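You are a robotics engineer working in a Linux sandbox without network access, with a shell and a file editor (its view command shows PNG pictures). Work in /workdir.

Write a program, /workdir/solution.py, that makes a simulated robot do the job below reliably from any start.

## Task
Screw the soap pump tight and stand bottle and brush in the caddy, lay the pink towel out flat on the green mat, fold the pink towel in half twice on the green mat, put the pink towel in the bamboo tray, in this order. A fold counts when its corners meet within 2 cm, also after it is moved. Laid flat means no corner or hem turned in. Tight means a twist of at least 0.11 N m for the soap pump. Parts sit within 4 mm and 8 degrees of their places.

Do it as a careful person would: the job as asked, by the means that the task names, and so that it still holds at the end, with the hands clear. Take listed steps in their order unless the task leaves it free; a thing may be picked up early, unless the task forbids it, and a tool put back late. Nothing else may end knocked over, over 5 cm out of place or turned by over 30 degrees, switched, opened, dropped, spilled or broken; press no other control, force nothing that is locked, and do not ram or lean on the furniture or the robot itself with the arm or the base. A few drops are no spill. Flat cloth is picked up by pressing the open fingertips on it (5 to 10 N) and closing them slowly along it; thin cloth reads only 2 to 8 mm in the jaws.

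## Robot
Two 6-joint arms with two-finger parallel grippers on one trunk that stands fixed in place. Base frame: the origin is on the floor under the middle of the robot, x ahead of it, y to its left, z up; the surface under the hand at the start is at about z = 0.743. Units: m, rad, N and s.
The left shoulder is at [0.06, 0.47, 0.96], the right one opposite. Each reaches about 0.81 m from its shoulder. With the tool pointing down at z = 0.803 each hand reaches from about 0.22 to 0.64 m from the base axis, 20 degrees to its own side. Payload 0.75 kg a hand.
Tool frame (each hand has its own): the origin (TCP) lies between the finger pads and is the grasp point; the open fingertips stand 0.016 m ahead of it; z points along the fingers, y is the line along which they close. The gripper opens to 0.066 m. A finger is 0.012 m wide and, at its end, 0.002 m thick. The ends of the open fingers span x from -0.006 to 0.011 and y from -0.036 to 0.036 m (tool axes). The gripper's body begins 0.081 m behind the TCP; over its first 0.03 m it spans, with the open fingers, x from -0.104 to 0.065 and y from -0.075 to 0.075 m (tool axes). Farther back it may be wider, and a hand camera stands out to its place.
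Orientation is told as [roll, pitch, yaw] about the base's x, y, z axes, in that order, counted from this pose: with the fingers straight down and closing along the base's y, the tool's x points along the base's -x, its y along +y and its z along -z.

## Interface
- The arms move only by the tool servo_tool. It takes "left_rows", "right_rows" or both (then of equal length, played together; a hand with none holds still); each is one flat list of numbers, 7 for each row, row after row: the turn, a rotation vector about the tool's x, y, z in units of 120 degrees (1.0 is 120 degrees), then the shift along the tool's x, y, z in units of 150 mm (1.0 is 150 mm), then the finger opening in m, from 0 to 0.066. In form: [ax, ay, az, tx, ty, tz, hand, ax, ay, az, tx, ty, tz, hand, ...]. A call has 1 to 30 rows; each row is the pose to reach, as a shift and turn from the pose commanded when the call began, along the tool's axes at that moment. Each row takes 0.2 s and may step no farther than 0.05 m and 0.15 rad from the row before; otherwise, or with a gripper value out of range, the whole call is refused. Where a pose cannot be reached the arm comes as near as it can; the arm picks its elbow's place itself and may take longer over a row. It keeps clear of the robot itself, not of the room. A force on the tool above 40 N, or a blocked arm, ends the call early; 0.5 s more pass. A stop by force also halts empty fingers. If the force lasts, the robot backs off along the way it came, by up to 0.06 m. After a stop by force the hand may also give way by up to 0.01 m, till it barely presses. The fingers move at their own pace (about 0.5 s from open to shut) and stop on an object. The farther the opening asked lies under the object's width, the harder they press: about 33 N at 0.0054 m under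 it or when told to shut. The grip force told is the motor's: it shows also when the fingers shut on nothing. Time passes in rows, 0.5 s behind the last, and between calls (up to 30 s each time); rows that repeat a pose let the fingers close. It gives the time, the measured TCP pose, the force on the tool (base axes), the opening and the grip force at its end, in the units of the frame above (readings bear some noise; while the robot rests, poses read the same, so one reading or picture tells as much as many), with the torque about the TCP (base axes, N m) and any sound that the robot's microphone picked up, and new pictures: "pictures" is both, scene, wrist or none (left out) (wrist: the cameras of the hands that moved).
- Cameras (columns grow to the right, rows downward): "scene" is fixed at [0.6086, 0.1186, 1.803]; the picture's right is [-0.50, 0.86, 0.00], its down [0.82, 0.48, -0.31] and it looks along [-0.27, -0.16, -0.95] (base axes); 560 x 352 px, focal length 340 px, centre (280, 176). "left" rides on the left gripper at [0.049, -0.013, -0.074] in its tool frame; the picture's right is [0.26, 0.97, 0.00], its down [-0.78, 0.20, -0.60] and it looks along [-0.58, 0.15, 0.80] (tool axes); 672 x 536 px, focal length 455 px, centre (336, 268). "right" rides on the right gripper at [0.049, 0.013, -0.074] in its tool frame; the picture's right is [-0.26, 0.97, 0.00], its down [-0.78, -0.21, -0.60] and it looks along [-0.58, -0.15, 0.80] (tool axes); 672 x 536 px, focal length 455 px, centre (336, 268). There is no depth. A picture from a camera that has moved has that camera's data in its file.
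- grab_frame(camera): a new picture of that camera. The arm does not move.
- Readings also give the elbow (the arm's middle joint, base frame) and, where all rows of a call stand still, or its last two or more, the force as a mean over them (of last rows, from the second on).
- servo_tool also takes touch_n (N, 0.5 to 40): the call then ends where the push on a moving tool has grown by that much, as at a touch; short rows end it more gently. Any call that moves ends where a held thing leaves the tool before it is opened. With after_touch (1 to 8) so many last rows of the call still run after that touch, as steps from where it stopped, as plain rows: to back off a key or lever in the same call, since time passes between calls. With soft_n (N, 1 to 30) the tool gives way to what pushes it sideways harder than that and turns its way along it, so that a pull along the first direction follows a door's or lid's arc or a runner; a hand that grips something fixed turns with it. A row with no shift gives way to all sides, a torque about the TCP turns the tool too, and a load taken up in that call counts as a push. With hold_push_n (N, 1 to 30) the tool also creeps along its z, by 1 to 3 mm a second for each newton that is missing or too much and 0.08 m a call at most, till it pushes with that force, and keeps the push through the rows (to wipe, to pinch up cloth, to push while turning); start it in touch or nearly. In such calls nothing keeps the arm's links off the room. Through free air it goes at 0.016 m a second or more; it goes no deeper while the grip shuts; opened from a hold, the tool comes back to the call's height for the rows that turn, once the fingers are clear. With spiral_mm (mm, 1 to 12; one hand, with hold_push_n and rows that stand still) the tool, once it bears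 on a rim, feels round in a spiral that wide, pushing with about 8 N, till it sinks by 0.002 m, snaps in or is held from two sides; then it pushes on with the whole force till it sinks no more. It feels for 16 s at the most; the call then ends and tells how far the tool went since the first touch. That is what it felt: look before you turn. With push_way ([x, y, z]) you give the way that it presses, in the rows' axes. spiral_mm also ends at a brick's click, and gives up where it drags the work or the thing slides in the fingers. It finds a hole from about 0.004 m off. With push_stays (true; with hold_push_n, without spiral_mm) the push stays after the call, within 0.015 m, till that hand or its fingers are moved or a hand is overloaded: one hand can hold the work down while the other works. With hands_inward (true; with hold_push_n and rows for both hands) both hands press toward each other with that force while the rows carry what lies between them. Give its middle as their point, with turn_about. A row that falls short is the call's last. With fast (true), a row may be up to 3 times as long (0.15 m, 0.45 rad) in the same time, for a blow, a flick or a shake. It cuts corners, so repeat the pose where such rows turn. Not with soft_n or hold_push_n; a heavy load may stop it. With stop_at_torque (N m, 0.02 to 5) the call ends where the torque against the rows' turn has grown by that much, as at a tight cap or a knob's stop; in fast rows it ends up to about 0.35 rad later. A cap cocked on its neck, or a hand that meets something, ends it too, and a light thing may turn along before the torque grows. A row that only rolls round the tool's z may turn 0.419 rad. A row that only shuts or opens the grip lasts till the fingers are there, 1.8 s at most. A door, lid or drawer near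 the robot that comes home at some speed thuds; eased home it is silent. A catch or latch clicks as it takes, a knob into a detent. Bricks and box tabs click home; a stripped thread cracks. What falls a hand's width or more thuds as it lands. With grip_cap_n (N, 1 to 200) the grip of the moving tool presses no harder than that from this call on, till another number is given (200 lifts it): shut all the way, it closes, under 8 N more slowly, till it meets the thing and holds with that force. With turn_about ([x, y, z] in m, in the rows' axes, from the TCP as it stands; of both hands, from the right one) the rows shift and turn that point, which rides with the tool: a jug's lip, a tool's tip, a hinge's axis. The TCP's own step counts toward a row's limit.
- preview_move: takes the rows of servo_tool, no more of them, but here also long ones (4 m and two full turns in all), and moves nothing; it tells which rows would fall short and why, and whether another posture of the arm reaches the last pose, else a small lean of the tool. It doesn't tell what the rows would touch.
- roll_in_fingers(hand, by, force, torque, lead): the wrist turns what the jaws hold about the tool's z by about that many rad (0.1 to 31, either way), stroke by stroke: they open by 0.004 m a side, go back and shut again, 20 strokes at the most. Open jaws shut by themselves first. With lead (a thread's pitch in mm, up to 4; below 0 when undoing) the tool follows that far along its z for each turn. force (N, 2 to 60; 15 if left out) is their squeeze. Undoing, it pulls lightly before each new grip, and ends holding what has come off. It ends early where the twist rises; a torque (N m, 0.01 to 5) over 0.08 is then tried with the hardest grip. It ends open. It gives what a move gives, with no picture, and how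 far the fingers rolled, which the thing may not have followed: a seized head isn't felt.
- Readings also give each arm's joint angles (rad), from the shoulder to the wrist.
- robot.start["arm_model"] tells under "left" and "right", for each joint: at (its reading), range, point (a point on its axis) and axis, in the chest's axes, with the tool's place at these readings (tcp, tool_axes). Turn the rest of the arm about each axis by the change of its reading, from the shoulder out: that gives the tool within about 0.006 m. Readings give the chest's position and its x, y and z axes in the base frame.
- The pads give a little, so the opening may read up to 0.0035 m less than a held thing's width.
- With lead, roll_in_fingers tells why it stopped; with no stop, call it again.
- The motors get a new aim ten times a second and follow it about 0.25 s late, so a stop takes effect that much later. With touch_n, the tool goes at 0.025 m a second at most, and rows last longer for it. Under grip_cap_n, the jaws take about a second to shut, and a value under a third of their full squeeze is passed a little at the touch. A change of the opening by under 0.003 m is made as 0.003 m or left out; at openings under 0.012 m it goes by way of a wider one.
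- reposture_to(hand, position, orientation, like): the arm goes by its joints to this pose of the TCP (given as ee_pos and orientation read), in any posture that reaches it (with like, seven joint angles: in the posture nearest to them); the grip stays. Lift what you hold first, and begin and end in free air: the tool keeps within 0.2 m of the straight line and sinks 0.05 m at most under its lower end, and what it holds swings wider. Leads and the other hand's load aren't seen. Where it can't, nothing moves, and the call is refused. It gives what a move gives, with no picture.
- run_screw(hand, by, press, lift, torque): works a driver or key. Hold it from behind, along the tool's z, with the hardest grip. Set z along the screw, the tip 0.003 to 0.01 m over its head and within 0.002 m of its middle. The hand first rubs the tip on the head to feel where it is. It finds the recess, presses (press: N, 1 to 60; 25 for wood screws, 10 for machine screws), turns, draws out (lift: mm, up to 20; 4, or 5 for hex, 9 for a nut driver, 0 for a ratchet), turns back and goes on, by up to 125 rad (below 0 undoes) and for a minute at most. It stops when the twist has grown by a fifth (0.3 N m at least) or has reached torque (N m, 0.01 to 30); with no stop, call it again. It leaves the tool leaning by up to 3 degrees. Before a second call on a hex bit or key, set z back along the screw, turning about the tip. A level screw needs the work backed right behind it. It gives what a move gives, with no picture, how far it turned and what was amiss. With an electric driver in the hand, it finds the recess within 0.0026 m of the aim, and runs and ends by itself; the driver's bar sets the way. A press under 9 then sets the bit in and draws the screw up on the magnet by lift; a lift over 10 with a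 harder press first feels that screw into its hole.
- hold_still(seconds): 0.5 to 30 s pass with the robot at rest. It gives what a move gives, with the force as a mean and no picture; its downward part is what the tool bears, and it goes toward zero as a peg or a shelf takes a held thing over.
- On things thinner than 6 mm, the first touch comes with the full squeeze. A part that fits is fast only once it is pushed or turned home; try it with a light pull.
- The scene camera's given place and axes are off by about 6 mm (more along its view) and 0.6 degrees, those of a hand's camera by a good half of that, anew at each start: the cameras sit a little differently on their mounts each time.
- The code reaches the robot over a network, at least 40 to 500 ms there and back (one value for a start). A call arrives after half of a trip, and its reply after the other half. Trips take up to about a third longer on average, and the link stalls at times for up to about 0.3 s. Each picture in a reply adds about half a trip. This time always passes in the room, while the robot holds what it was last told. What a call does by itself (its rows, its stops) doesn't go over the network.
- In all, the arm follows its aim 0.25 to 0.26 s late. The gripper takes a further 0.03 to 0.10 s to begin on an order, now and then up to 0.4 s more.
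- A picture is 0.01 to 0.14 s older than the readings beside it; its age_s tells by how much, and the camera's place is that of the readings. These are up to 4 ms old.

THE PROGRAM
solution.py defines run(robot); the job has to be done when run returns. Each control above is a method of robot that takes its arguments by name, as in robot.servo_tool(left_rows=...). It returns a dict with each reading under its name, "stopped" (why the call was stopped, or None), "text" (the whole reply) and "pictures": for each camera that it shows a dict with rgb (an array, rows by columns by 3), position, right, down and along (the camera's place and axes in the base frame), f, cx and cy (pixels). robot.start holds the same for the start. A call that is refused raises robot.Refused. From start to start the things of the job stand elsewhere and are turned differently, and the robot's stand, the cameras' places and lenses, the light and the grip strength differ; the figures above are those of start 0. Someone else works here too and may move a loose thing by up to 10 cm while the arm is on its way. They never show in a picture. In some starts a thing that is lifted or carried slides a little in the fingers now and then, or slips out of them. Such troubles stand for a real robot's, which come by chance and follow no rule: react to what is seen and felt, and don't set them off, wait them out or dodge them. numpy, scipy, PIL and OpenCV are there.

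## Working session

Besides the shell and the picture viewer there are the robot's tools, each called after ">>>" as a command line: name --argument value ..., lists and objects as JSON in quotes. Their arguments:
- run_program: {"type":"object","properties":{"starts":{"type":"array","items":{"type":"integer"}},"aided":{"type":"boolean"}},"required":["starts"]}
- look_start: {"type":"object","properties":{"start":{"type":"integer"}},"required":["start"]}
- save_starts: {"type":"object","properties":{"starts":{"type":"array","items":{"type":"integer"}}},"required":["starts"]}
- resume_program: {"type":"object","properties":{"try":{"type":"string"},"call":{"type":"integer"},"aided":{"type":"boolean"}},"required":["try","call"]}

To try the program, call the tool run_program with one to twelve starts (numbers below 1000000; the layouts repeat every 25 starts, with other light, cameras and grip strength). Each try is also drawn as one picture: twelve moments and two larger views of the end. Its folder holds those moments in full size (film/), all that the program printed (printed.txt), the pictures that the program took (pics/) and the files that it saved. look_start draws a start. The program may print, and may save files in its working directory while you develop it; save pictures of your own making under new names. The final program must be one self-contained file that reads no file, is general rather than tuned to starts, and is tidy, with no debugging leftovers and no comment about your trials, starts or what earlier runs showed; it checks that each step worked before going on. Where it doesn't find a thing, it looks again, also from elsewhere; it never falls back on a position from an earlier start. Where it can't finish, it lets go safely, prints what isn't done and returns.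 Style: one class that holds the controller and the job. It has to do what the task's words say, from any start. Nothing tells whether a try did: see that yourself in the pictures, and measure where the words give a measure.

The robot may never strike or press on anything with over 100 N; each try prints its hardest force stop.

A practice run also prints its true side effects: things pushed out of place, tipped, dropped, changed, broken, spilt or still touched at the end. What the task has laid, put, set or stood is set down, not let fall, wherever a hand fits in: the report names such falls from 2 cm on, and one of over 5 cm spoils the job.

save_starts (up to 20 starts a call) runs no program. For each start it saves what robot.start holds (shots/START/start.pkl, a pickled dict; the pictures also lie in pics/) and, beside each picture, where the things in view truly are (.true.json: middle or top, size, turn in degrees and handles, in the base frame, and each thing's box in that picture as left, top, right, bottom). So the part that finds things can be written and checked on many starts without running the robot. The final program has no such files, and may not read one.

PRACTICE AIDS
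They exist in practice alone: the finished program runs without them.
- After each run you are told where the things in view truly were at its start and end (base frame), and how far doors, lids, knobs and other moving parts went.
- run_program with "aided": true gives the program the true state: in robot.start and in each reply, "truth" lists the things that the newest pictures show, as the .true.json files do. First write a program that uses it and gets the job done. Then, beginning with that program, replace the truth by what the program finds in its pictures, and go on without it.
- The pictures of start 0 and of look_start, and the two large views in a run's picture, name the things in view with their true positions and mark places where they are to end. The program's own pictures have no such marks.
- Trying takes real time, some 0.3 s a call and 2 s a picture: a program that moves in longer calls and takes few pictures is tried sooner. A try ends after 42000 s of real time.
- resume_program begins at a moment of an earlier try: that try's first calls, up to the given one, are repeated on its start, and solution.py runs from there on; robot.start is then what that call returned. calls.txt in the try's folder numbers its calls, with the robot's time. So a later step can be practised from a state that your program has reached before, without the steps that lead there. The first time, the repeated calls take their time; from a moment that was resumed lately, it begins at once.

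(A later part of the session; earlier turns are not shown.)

```bash
cd /workdir; ls; ls dev dev/src dev/exp; wc -l dev/src/* dev/*.py
```

```text
__pycache__
dev
pics
runs
shots
solution.py
start0
dev:
__pycache__
base.py
build.sh
cal
cal_poses.pkl
calib.py
design.py
devbase.py
exp
fing.py
gen_cal.py
kin.py
lib.py
m1.png
m2.png
mock.py
mont.py
pk.py
src
t1.py
t2.py
t3.py
t4.py
t5.py

dev/exp:
cal.py
pin.py
tw1.py
tw2.py
tw3.py

dev/src:
a_head.py
c_cloth.py
j_motion.py
p_towel.py
   296 dev/src/a_head.py
    55 dev/src/c_cloth.py
   291 dev/src/j_motion.py
   202 dev/src/p_towel.py
    27 dev/base.py
    54 dev/calib.py
    37 dev/design.py
    60 dev/devbase.py
    62 dev/fing.py
    20 dev/gen_cal.py
    34 dev/kin.py
   844 dev/lib.py
    29 dev/mock.py
    17 dev/mont.py
    13 dev/pk.py
    11 dev/t1.py
     9 dev/t2.py
    33 dev/t3.py
     9 dev/t4.py
    20 dev/t5.py
  2123 total
```

```bash
cd /workdir/dev; cat src/a_head.py src/c_cloth.py
```

```text
"""Screws the pump on the soap bottle, fills the caddy, then spreads, folds and stows the towel."""
from types import SimpleNamespace

import cv2
import numpy as np
from scipy.ndimage import binary_fill_holes, gaussian_filter1d, map_coordinates
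from scipy.optimize import least_squares
from scipy.spatial.transform import Rotation

HANDS = ("left", "right")
SIDE = {"left": 1.0, "right": -1.0}
UP = np.array([0.0, 0.0, 1.0])
DOWNWARD = np.diag([-1.0, 1.0, -1.0])
OPEN = 0.066
TIP = 0.0165                # fingertips ahead of the TCP
PAD_X = 0.0025              # middle of the pads along the tool's x
TABLE_Z, MAT_Z = 0.740, 0.743
MAT_HALF = np.array([0.185, 0.26])
TOWEL = np.array([0.28, 0.43])
LAYER = 0.006               # thickness of the towel
FINGERTIP = np.array([0.0035, 0.0, TIP])
PRESS = 0.005               # aiming this far under a surface presses it with about 7 N
CELL = 0.002                # of the map of the table
GRID = np.stack(np.meshgrid(np.arange(0.17, 0.87, CELL), np.arange(-0.64, 0.46, CELL), 0.0, indexing="ij"), -1)[:, :, 0]

# Straight edges of a finger as the hand's camera sees them (tool axes, y counted from the pad).
FINGER_EDGES = np.array([[[-1.25, 0.0, 16.5], [-21.7, 5.67, -40.0]],
                         [[-1.25, 0.0, 16.5], [2.8, 0.0, 16.7]],
                         [[8.42, 2.24, 16.9], [16.0, 17.8, -20.0]]]) / 1000
# Joint angles from which a hand's camera sees several edges of the mat.
SURVEY_POSTURES = np.array([[1.0, -0.3, 2.3, 0.0, 0.5, 2.0], [0.3, 0.6, 0.8, 0.9, 1.6, 1.5],
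                            [1.1, -0.3, 2.3, -0.8, 1.0, 0.0], [0.0, 0.5, 1.4, 0.6, 1.9, -1.1],
                            [0.1, -0.7, 2.5, 0.5, 0.7, -2.6]])
PARK_POSTURE = np.array([-0.5, -0.45, 1.95, 0.0, 1.55, 0.0])


class Failure(Exception):
    """A step of the job could not be done."""


# ---------------------------------------------------------------- geometry

def turn(vector):
    return cv2.Rodrigues(np.asarray(vector, float))[0]


def turn_of(matrix):
    return Rotation.from_matrix(matrix).as_rotvec()


def turn_between(first, second):
    axis = np.cross(first, second)
    return unit(axis) * np.arctan2(norm(axis), first @ second)


def resampled(rows, count):
    """So many rows in even steps along these, without the first."""
    times = np.linspace(0, len(rows) - 1, count + 1)[1:]
    return np.array([np.interp(times, np.arange(len(rows)), column) for column in rows.T]).T


def about_z(angle):
    c, s = np.cos(angle), np.sin(angle)
    return np.array([[c, -s, 0], [s, c, 0], [0, 0, 1]])


def about_y(angle):
    c, s = np.cos(angle), np.sin(angle)
    return np.array([[c, 0, s], [0, 1, 0], [-s, 0, c]])


def norm(vector):
    return np.linalg.norm(vector, axis=-1)


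def unit(vector):
    return vector / (norm(vector)[..., None] + 1e-12)


def wrap(angle, period=2 * np.pi):
    return (angle + period / 2) % period - period / 2


def heading(vector):
    return np.arctan2(vector[1], vector[0])


def level(angle):
    return np.array([np.cos(angle), np.sin(angle), 0.0])


def at_height(point, z):
    return np.array([point[0], point[1], z])


def tool_axes(yaw, lean=0.0, toward=None):
    """Fingers down and turned by yaw, then swung by lean toward a heading (default: the yaw)."""
    toward = yaw if toward is None else toward
    return turn(lean * level(toward - np.pi / 2)) @ about_z(yaw) @ DOWNWARD


def arm_links(model, chest):
    """Link lengths and joint senses of an arm, from the robot's own description."""
    points, axes, angles = np.array(model["point"]), np.array(model["axis"]), np.array(model["at"])
    upper, fore, hand = points[3] - points[1], points[5] - points[3], model["tcp"] - points[5]
    sense = np.sign([axes[0, 2], 1, 1, axes[4] @ fore, 1, axes[6] @ hand])
    bend = np.arctan2(upper @ level(angles[0] * sense[0]), upper[2]) - angles[1]
    return SimpleNamespace(shoulder=points[1] + chest, upper=norm(upper), bend=bend, fore=norm(fore),
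                           hand=norm(hand), sense=sense, limits=np.delete(model["range"], 2, 0))


def arm_points(links, joints):
    """Elbow, wrist, TCP and tool axes at these joint angles."""
    a = joints * links.sense
    waist = about_z(a[0])
    elbow = links.shoulder + links.upper * (waist @ about_y(a[1] + links.bend))[:, 2]
    forearm = waist @ about_y(a[1] + a[2])
    wrist = elbow + links.fore * forearm[:, 2]
    axes = forearm @ about_z(a[3]) @ about_y(a[4]) @ about_z(a[5])
    return elbow, wrist, wrist + links.hand * axes[:, 2], axes


def forward(links, joints):
    return arm_points(links, joints)[2:]


def inverse(links, position, axes, near, margin=0.0):
    """The joint angles nearest to `near` that give this pose; None where there are none."""
    reach = position - links.hand * axes[:, 2] - links.shoulder
    radius, span = np.hypot(reach[0], reach[1]), norm(reach)
    cosine = (links.upper ** 2 + span ** 2 - links.fore ** 2) / (2 * links.upper * span)
    if abs(cosine) > 1:
        return None
    upper = np.arctan2(radius, reach[2]) - np.arccos(cosine)
    fore = np.arctan2(radius - links.upper * np.sin(upper), reach[2] - links.upper * np.cos(upper))
    rest = (about_z(heading(reach)) @ about_y(fore)).T @ axes
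    options = []
    for flip in (1, -1):
        roll = np.arctan2(flip * rest[1, 2], flip * rest[0, 2])
        pitch = flip * np.arccos(np.clip(rest[2, 2], -1, 1))
        spin = heading(((about_z(roll) @ about_y(pitch)).T @ rest)[:, 0])
        joints = links.sense * [heading(reach), upper - links.bend, fore - upper + links.bend, roll, pitch, spin]
        if np.all(joints > links.limits[:, 0] + margin) and np.all(joints < links.limits[:, 1] - margin):
            options.append(joints)
    return min(options, key=lambda joints: norm(joints - near), default=None)


def sag_and_friction(links, joints):
    """How far each soft joint hangs from its command, and half the width of its friction band."""
    elbow, wrist, tcp, _ = arm_points(links, joints)
    out = level(joints[0] * links.sense[0])
    r_elbow, r_wrist, r_tcp = ((point - links.shoulder) @ out for point in (elbow, wrist, tcp))
    on_shoulder = 7.6 * r_elbow + 7.6 * r_wrist + 3.9 * r_tcp
    on_elbow = 7.6 * (r_wrist - r_elbow) + 3.9 * (r_tcp - r_elbow)
    sag = np.array([0, 3.4 * on_shoulder, 1.5 * on_elbow, 0, 0, 0])
    band = np.array([3, 3 + 2.2 * abs(on_shoulder), 5 + 2 * abs(on_elbow), 4, 6, 4])
    return sag / 1000, band / 1000


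# ---------------------------------------------------------------- pictures

def project(view, points):
    local = (points - view.position) @ view.axes
    return local[..., :2] / np.maximum(local[..., 2:], 1e-3) * view.f + view.centre


def rays(view, pixels):
    flat = (np.asarray(pixels, float) - view.centre) / view.f
    return np.concatenate([flat, np.ones(flat.shape[:-1] + (1,))], -1) @ view.axes.T


def on_plane(view, pixels, z):
    ray = rays(view, pixels)
    return view.position + ray * ((z - view.position[2]) / np.minimum(ray[..., 2:], -1e-3))


def shifted(view, change):
    """The view with its camera moved and turned by a small change (base axes)."""
    return SimpleNamespace(**{**vars(view), "position": view.position + change[:3],
                              "axes": turn(change[3:6]) @ view.axes})


def sample(image, pixels):
    where = [pixels[..., 1], pixels[..., 0]]
    if image.ndim == 2:
        return map_coordinates(image, where, order=1, mode="nearest")
    return np.stack([map_coordinates(plane, where, order=1, mode="nearest") for plane in np.moveaxis(image, 2, 0)], -1)


def within(image, pixels, border=2):
    return np.all((pixels >= border) & (pixels <= np.array(image.shape[1::-1]) - 1 - border), axis=-1)


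def colours(rgb, white=1.0, blur=0.8):
    """Brightness, redness and blueness (both as logarithms against green) of a picture."""
    image = (cv2.GaussianBlur(rgb.astype(np.float32), (0, 0), blur) + 2) / np.float32(white)
    return image[..., 1], np.log(image[..., 0] / image[..., 1]), np.log(image[..., 2] / image[..., 1])


def opened(mask, size):
    return cv2.morphologyEx(mask.astype(np.uint8), cv2.MORPH_OPEN, np.ones((size, size), np.uint8))


def blobs(mask, least):
    """The connected parts of a mask with at least so many pixels, the largest first."""
    count, labels, stats, _ = cv2.connectedComponentsWithStats(mask.astype(np.uint8))
    order = sorted(range(1, count), key=lambda k: -stats[k, cv2.CC_STAT_AREA])
    return [labels == k for k in order if stats[k, cv2.CC_STAT_AREA] >= least]


def outline(mask):
    contours = cv2.findContours(mask.astype(np.uint8), cv2.RETR_EXTERNAL, cv2.CHAIN_APPROX_NONE)[0]
    return max(contours, key=len)[:, 0].astype(float)


def peak_places(profiles):
    """For each row, where its highest value lies, to a fraction of a sample."""
    best = np.clip(np.argmax(profiles, 1), 1, profiles.shape[1] - 2)
    before, top, after = (profiles[np.arange(len(best)), best + k] for k in (-1, 0, 1))
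    return best + np.clip(0.5 * (before - after) / np.minimum(before - 2 * top + after, -1e-9), -1, 1)


def green_mask(rgb):
    bright, red, blue = colours(rgb, blur=1.0)
    return opened((red + blue < -0.28) & (red < -0.08) & (red > -0.55) & (blue < -0.04) & (bright > 28), 5)


def mat_border(rgb, reach):
    """Pixels on the border between the green mat and the table, and the table's colour there."""
    image = cv2.GaussianBlur(rgb.astype(np.float32), (0, 0), 1.0) + 2
    steps = np.linspace(-reach, reach, 21)
    pixels, table = [np.zeros((0, 2))], [np.zeros((0, 3))]
    for part in blobs(green_mask(rgb), 1500):
        border = gaussian_filter1d(outline(part), 3, axis=0, mode="wrap")
        normal = unit(np.roll(border, -3, 0) - np.roll(border, 3, 0))[::5, ::-1] * [-1, 1]
        lines = border[::5, None] + normal[:, None] * steps[:, None]
        seen = sample(image, lines)
        inner, outer = seen[:, :3, 0].mean(1), seen[:, -4:].mean(1)
        good = within(rgb, lines).all(1) & (outer[:, 0] > 1.6 * inner) & (outer.max(1) < 1.3 * outer.min(1))
        place = (peak_places(np.gradient(seen[..., 0], axis=1)) - 10) * reach / 10
        pixels.append((border[::5] + normal * place[:, None])[good])
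        table.append(outer[good])
    return np.vstack(pixels), np.vstack(table)


def mat_corners(mat):
    flat = np.array([[-1, -1], [1, -1], [1, 1], [-1, 1]]) * MAT_HALF @ about_z(mat[2])[:2, :2].T + mat[:2]
    return np.c_[flat, np.full(4, MAT_Z)]


def border_misfit(view, pixels, mat):
    """Distance in pixels from each border pixel to the nearest edge of the mat."""
    corners = mat_corners(mat) - view.position
    planes = np.cross(corners, np.roll(corners, -1, 0))
    misfit = rays(view, pixels) @ (planes / norm((planes @ view.axes)[:, :2])[:, None]).T * view.f
    return misfit[np.arange(len(misfit)), np.argmin(np.abs(misfit), 1)]


def finger_edges(opening):
    edges = FINGER_EDGES + [0, opening / 2, 0]
    return np.vstack([edges, edges * [1, -1, 1]])


def fit_mount(camera, image):
    """Corrects a hand camera's place in the tool frame from the open fingers' outline in a picture."""
    edges, change = finger_edges(OPEN), np.zeros(6)
    which = np.repeat(np.arange(6), [40, 8, 40] * 2)
    along = np.concatenate([np.linspace(0.1, 1, 40), np.linspace(0.3, 1.6, 8), np.linspace(0.1, 1, 40)] * 2)
    points = edges[which, 0] + (edges[which, 1] - edges[which, 0]) * along[:, None]
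    inside = np.array([[0.004, sign * (OPEN / 2 + 0.003), -0.005] for sign in np.repeat([1, -1], 3)])

    def lines(view):
        ends = project(view, edges)
        normal = unit(ends[:, 1] - ends[:, 0])[:, ::-1] * [-1, 1]
        return ends[:, 0], normal * np.sign(np.sum((ends[:, 0] - project(view, inside)) * normal, 1))[:, None]

    for reach in (50, 20, 6, 3):
        view = shifted(camera, change)
        steps = np.arange(-reach, reach + 0.1, 0.5)
        start, normal = project(view, points), lines(view)[1][which]
        across = start[:, None] + normal[:, None] * steps[:, None]
        seen = sample(image, across)
        rise = np.gradient(np.log(seen + 10) if reach > 6 else seen, axis=1)
        good = within(image, start, 8) & (seen[:, -1] > 1.3 * seen.min(1))
        found = start + normal * (peak_places(rise) * 0.5 - reach)[:, None]

        def misfit(x):
            origin, outward = lines(shifted(camera, x))
            distance = np.sum((found - origin[which]) * outward[which], 1)
            return np.r_[distance[good], x / ([0.006] * 3 + [0.008] * 3)]

        change = least_squares(misfit, change, loss="soft_l1" if reach > 6 else "cauchy",
                               f_scale=max(reach / 20, 0.5), x_scale=0.002).x
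    return shifted(camera, change)



# ---------------------------------------------------------------- the towel in pictures

def finger_mask(view):
    """The part of a hand camera's picture that its own fingers hide."""
    mask = np.zeros(view.rgb.shape[:2], np.uint8)
    if view.name != "scene":
        for edges in finger_edges(view.opening).reshape(2, 3, 2, 3):
            ends = project(view.mount, edges)
            far = ends[:, 0] + 2000 * unit(ends[:, 1] - ends[:, 0])
            cv2.fillConvexPoly(mask, cv2.convexHull(np.int32([ends[0, 0], ends[2, 0], far[0], far[2]])), 1)
    return cv2.dilate(mask, np.ones((13, 13), np.uint8)) > 0


def pink_mask(view):
    bright, red, blue = colours(view.rgb, view.white)
    pink = (red > 0.12) & (red + blue > 0.14) & (blue > -0.12) & (bright * np.expm1(red) > 9)
    return (opened(pink, 3) > 0) & ~finger_mask(view)


def cell_places(cells):
    return np.asarray(cells, float)[..., ::-1] * CELL + GRID[0, 0, :2]


def cloth_map(views, z):
    """Two maps of the table: where the towel is, and where it surely is not. Later views overrule earlier ones."""
    cloth, bare = np.zeros((2,) + GRID.shape[:2], bool)
    for view in views:
        pixels = project(view, GRID + z * UP)
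        pink = pink_mask(view)
        bright = colours(view.rgb, view.white)[0]
        clear = ((green_mask(view.rgb) > 0) | (bright > 0.5 * np.percentile(bright, 90))) & ~finger_mask(view)
        known = cv2.morphologyEx((clear | pink).astype(np.uint8), cv2.MORPH_CLOSE, np.ones((7, 7), np.uint8))
        known = within(pink, pixels) & (sample(known.astype(np.float32), pixels) > 0.99)
        pink = sample(pink.astype(np.float32), pixels) > 0.5
        cloth, bare = np.where(known, pink, cloth), np.where(known, ~pink, bare)
    parts = blobs(cloth, 150)
    if not parts:
        raise Failure("the towel is not in view")
    return binary_fill_holes(parts[0]), bare


def cloth_tip(cloth, direction, near=None):
    """The point of the cloth that lies farthest in a direction, and the way from it into the cloth."""
    points = GRID[cloth]
    if near is not None:
        points = points[norm(points[:, :2] - near[:2]) < 0.06]
    if len(points) < 50:
        raise Failure("the towel's corner is not in view")
    for _ in range(2):
        tip = points[np.argsort(points @ direction)[-3:]].mean(0)
        direction = unit(tip - points[norm(points - tip) < 0.035].mean(0))
        points = points[norm(points - tip) < 0.05]
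    return tip, -direction
```

```bash
cd /workdir/dev; cat src/j_motion.py
```

```text
class Job:
    """The controller of both arms, and the steps of the job."""

    def __init__(self, robot):
        self.robot = robot
        self.reading = robot.start
        self.arm = {hand: self.describe_arm(hand) for hand in HANDS}
        self.white = {}
        self.scene_error = np.zeros(6)
        self.mat = None

    def describe_arm(self, hand):
        start, side = self.robot.start, SIDE[hand]
        links = arm_links(start["arm_model"][hand], np.array(start["chest position"]))
        joints = np.delete(start[hand + "_joint angles"], 2)
        right, along = unit(np.array([0.2558 * side, 0.9667, 0])), unit(np.array([-0.577, 0.1526 * side, 0.8024]))
        picture = start["pictures"][hand]
        camera = SimpleNamespace(position=np.array([0.0485, -0.013 * side, -0.074]),
                                 axes=np.c_[right, np.cross(along, right), along], f=picture["f"],
                                 centre=np.array([picture["cx"], picture["cy"]]) - 0.5)
        return SimpleNamespace(links=links, camera=camera, offset=np.zeros(6), goal=joints, command=joints,
                               way=np.zeros(6), bias=np.zeros((2, 6)), sure=False, opening=start[hand + "_grip_width"])

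    # ------------------------------------------------------------ where the arms are

    def read_joints(self, hand):
        """Joint angles as the motors tell them, refined by the more finely resolved pose reading."""
        rough = np.delete(self.reading[hand + "_joint angles"], 2)
        axes = Rotation.from_euler("xyz", self.reading[hand + "_orientation"]).as_matrix() @ DOWNWARD
        fine = inverse(self.arm[hand].links, np.array(self.reading[hand + "_ee_pos"]), axes, rough, -0.1)
        return fine if fine is not None and np.abs(fine - rough).max() < 0.006 else rough

    def joints(self, hand):
        return self.read_joints(hand) + self.arm[hand].offset

    def pose(self, hand):
        return forward(self.arm[hand].links, self.joints(hand))

    def goal(self, hand):
        return forward(self.arm[hand].links, self.arm[hand].goal)

    def width(self, hand):
        return self.reading[hand + "_grip_width"]

    def solve(self, hand, position, axes, near=None, margin=0.11):
        arm = self.arm[hand]
        return inverse(arm.links, position, axes, arm.goal if near is None else near, margin)

    def outward(self, hand, point):
        return heading(point - self.arm[hand].links.shoulder)

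    def within_reach(self, hand, position, axes):
        links = self.arm[hand].links
        slack = links.upper + links.fore - norm(position - links.hand * axes[:, 2] - links.shoulder)
        return slack > 0.015 and self.solve(hand, position, axes) is not None

    # ------------------------------------------------------------ moving

    def line(self, hand, position, axes=None, step=0.035, start=None):
        """Joint angles along a straight line to a pose."""
        joints = self.arm[hand].goal if start is None else start
        origin, first = forward(self.arm[hand].links, joints)
        swing = np.zeros(3) if axes is None else turn_of(axes @ first.T)
        count = 1 + int(max(norm(position - origin) / step, norm(swing) / (3.5 * step)))
        path = []
        for share in np.arange(1, count + 1) / count:
            joints = self.solve(hand, origin + share * (position - origin), turn(share * swing) @ first, joints, 0.06)
            if joints is None:
                raise Failure(f"the {hand} hand cannot reach {np.round(position, 3)}")
            path.append(joints)
        return path

    def arc(self, hand, joints, step=0.04, start=None):
        """Joint angles along a straight line in joint space."""
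        first = self.arm[hand].goal if start is None else start
        poses = [forward(self.arm[hand].links, first + share * (joints - first)) for share in np.linspace(0, 1, 9)]
        pace = max(max(norm(b[0] - a[0]) / step, norm(turn_of(b[1] @ a[1].T)) / (3.4 * step))
                   for a, b in zip(poses, poses[1:]))
        count = 1 + int(max(8 * pace, np.abs(joints - first).max() / 0.25))
        return list(first + np.arange(1, count + 1)[:, None] / count * (joints - first))

    def commands(self, hand, path):
        """The joint commands that make the sagging, sticking joints follow a path."""
        arm = self.arm[hand]
        previous, way, result = self.joints(hand), arm.way, []
        for joints in path:
            way = np.clip(way + (joints - previous) / 0.004, -1, 1)
            sag, band = sag_and_friction(arm.links, joints)
            bias = arm.bias[0] * (1 - way) / 2 + arm.bias[1] * (1 + way) / 2
            result.append(np.clip(joints - arm.offset - sag + way * band - bias,
                                  arm.links.limits[:, 0] + 0.01, arm.links.limits[:, 1] - 0.01))
            previous = joints
        arm.way = way
        return result

    def follow(self, paths, openings=None, free=True, **options):
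        """Plays joint paths of one or both hands together. Returns why the robot stopped, if it did."""
        count = max(len(path) for path in paths.values())
        tracks = {}
        for hand, path in paths.items():
            arm = self.arm[hand]
            path = list(path) + [path[-1]] * (count - len(path))
            wanted = np.broadcast_to((openings or {}).get(hand, arm.opening), count)
            tracks[hand] = np.c_[[arm.command] + self.commands(hand, path), np.r_[wanted[0], wanted]]
            arm.goal, arm.opening = path[-1], float(wanted[-1])
        stopped = self.play(tracks, **options)
        for hand in paths:
            arm = self.arm[hand]
            if stopped or "hold_push_n" in options or "soft_n" in options:
                arm.goal = self.joints(hand)
            elif free:
                error = np.clip(self.joints(hand) - arm.goal, -0.03, 0.03) * (np.abs(arm.way) == 1)
                arm.bias = np.clip(arm.bias + error * np.where([arm.way < 0, arm.way > 0], 1.0, 0.4), -0.05, 0.05)
        return stopped

    def play(self, tracks, **options):
        """Sends tracks of joint commands and openings, split into steps and calls that the robot accepts."""
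        pieces = 1
        for hand, track in tracks.items():
            poses = [forward(self.arm[hand].links, row[:6]) for row in track]
            pieces = np.maximum(pieces, [1 + int(max(norm(b[0] - a[0]) / 0.048, norm(turn_of(b[1] @ a[1].T)) / 0.145))
                                         for a, b in zip(poses, poses[1:])])
        times = np.concatenate([k + np.arange(1, n + 1) / n for k, n in enumerate(pieces)])
        for first in range(0, len(times), 30):
            sent, rows = {}, {}
            for hand, track in tracks.items():
                arm = self.arm[hand]
                sent[hand] = np.array([np.interp(times[first:first + 30], np.arange(len(track)), column)
                                       for column in track.T]).T
                origin, frame = forward(arm.links, arm.command)
                rows[hand + "_rows"] = []
                for row in sent[hand]:
                    position, axes = forward(arm.links, row[:6])
                    rows[hand + "_rows"] += np.r_[turn_of(frame.T @ axes) / np.radians(120),
                                                  (position - origin) @ frame / 0.15, np.clip(row[6], 0, OPEN)].tolist()
            self.reading = self.robot.servo_tool(**rows, **options)
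            stopped = self.reading["stopped"] or ("out of reach" if "out of reach" in self.reading["text"] else None)
            for hand in tracks:
                self.track_command(hand, sent[hand][:, :6], stopped, options)
            if stopped:
                return stopped
        return None

    def track_command(self, hand, sent, stopped, options):
        """Works out what the arm is now commanded to, also where a call ended early or gave way."""
        arm = self.arm[hand]
        yielded = "hold_push_n" in options or "soft_n" in options
        if not stopped and not yielded:
            arm.command = sent[-1]
            return
        joints = self.read_joints(hand)
        neutral = joints - sag_and_friction(arm.links, joints)[0]
        command = sent[-1]
        if stopped:
            track = np.vstack([arm.command, sent])
            dense = np.vstack([np.linspace(a, b, 20) for a, b in zip(track, track[1:])])
            command = dense[np.argmin(norm((dense - neutral) * [1, 1, 1, 0.3, 0.3, 0.3]))]
        if yielded:
            position, axes = forward(arm.links, neutral)
            position = position + axes[:, 2] * (0.009 + options.get("hold_push_n", 0) / 1400)
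            estimate = inverse(arm.links, position, forward(arm.links, command)[1], command, -0.1)
            command = neutral if estimate is None else estimate
        arm.command, arm.way, arm.bias, arm.sure = command, np.zeros(6), arm.bias - arm.bias.mean(0), False

    def resync(self, hand):
        """In free air, makes the arm's command exactly what the controller takes it to be."""
        arm = self.arm[hand]
        position, axes = forward(arm.links, arm.command)
        try:
            self.reading = self.robot.reposture_to(
                hand=hand, position=position.tolist(), like=np.insert(arm.command, 2, 0).tolist(),
                orientation=Rotation.from_matrix(axes @ DOWNWARD).as_euler("xyz").tolist())
        except self.robot.Refused:
            return
        arm.bias, arm.sure = arm.bias - arm.bias.mean(0), True

    def move(self, hand, position, axes=None, opening=None, step=0.035, **options):
        return self.follow({hand: self.line(hand, position, axes, step)},
                           None if opening is None else {hand: opening}, **options)

    def swing(self, hand, position, axes, opening=None):
        """Goes to a pose through free air by the shortest way of the joints."""
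        joints = self.solve(hand, position, axes)
        if joints is None:
            raise Failure(f"the {hand} hand cannot reach {np.round(position, 3)}")
        for _ in range(2):
            stopped = self.follow({hand: self.arc(hand, joints)}, None if opening is None else {hand: opening})
            if self.arm[hand].sure:
                break
            self.resync(hand)
        return stopped

    def settle(self, hand, sideways=0.001, upright=0.003, tries=6):
        """Nudges the command until the tool really stands at its goal."""
        for _ in range(tries):
            error = self.pose(hand)[0] - self.goal(hand)[0]
            if norm(error[:2]) < sideways and abs(error[2]) < upright:
                return
            self.follow({hand: [self.arm[hand].goal]})

    def set_fingers(self, hand, opening, rows=3, **options):
        """Moves the fingers and leaves the arm's command as it is."""
        arm = self.arm[hand]
        arm.opening = opening
        self.play({hand: np.tile(np.r_[arm.command, opening], (rows + 1, 1))}, **options)
        return self.width(hand)

    def park(self, *hands):
        self.follow({hand: self.arc(hand, PARK_POSTURE) for hand in hands})

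    # ------------------------------------------------------------ cameras

    def hand_view(self, hand, joints):
        camera = self.arm[hand].camera
        position, axes = forward(self.arm[hand].links, joints)
        return SimpleNamespace(position=position + axes @ camera.position, axes=axes @ camera.axes,
                               f=camera.f, centre=camera.centre, name=hand)

    def look(self, name):
        """A new picture with its camera's corrected place."""
        reply = self.robot.grab_frame(camera=name)
        self.reading = {**self.reading, **reply}
        picture = reply["pictures"][name]
        if name == "scene":
            view = SimpleNamespace(position=np.array(picture["position"]), f=picture["f"], name=name,
                                   axes=np.c_[picture["right"], picture["down"], picture["along"]],
                                   centre=np.array([picture["cx"], picture["cy"]]) - 0.5)
            view = shifted(view, self.scene_error)
        else:
            view = self.hand_view(name, self.joints(name))
            view.opening, view.mount = self.width(name), self.arm[name].camera
        view.rgb, view.white = picture["rgb"], self.white.get(name)
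        return view

    def calibrate(self):
        """Finds the mat, the cameras' true places and the joints' zero errors from the mat's edges."""
        for hand in HANDS:
            self.resync(hand)
        self.follow({hand: self.line(hand, at_height(self.goal(hand)[0], 1.05)) for hand in HANDS},
                    dict.fromkeys(HANDS, OPEN))
        shots = {hand: [] for hand in HANDS}
        for posture in SURVEY_POSTURES:
            self.follow({hand: self.arc(hand, posture) + [posture] for hand in HANDS})
            for hand in HANDS:
                rgb = self.look(hand).rgb
                shots[hand].append((self.read_joints(hand), rgb, *mat_border(rgb, 5)))
        self.park(*HANDS)
        scene = self.look("scene")
        border, table = mat_border(scene.rgb, 3)
        if len(border) < 30:
            raise Failure("the green mat is not in view")
        self.white["scene"] = np.median(table / table[:, 1:2], 0)
        for hand in HANDS:
            table = np.vstack([shot[3] for shot in shots[hand]])
            self.white[hand] = np.median(table / table[:, 1:2], 0)
            mean = np.mean([shot[1][..., 1] for shot in shots[hand]], 0, dtype=np.float32)
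            self.arm[hand].camera = fit_mount(self.arm[hand].camera, cv2.GaussianBlur(mean, (0, 0), 1))
        self.fit_arms(shots, scene, border)

    def fit_arms(self, shots, scene, border):
        flat = on_plane(scene, border, MAT_Z)[:, :2]
        middle, size, angle = cv2.minAreaRect(flat.astype(np.float32))
        first = np.r_[middle, wrap(np.radians(angle) + (size[0] > size[1]) * np.pi / 2, np.pi)]
        cameras = {hand: self.arm[hand].camera for hand in HANDS}
        spread = np.r_[[0.05] * 3, [0.008] * 3, [0.01] * 3,
                       ([0.02, 0.008, 0.008, 0.03, 0.03, 0.04] + [0.0003] * 3 + [0.002] * 3) * 2]

        def misfit(x):
            mat = first + x[:3]
            parts = [x / spread * 3, border_misfit(shifted(scene, x[3:9]), border, mat)]
            for hand, own in zip(HANDS, x[9:].reshape(2, 12)):
                self.arm[hand].camera = shifted(cameras[hand], own[6:])
                parts += [border_misfit(self.hand_view(hand, joints + own[:6]), pixels[::2], mat)
                          for joints, _, pixels, _ in shots[hand]]
            return np.concatenate(parts)

        def robust(x, scale):
            values = misfit(x)
            seen = values[len(x):]
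            return np.r_[values[:len(x)], np.sign(seen) * scale * np.sqrt(np.log1p((seen / scale) ** 2))]

        x = np.zeros(len(spread))
        for scale in (20, 5, 1.5):
            x = least_squares(robust, x, args=(scale,), x_scale=spread, max_nfev=12).x
        if np.median(np.abs(misfit(x))) > 1.5:
            raise Failure("the cameras do not agree on where the mat is")
        self.mat, self.scene_error = first + x[:3], x[3:9]
        for hand, own in zip(HANDS, x[9:].reshape(2, 12)):
            self.arm[hand].offset = own[:6]
            self.arm[hand].goal = self.arm[hand].goal + own[:6]
```

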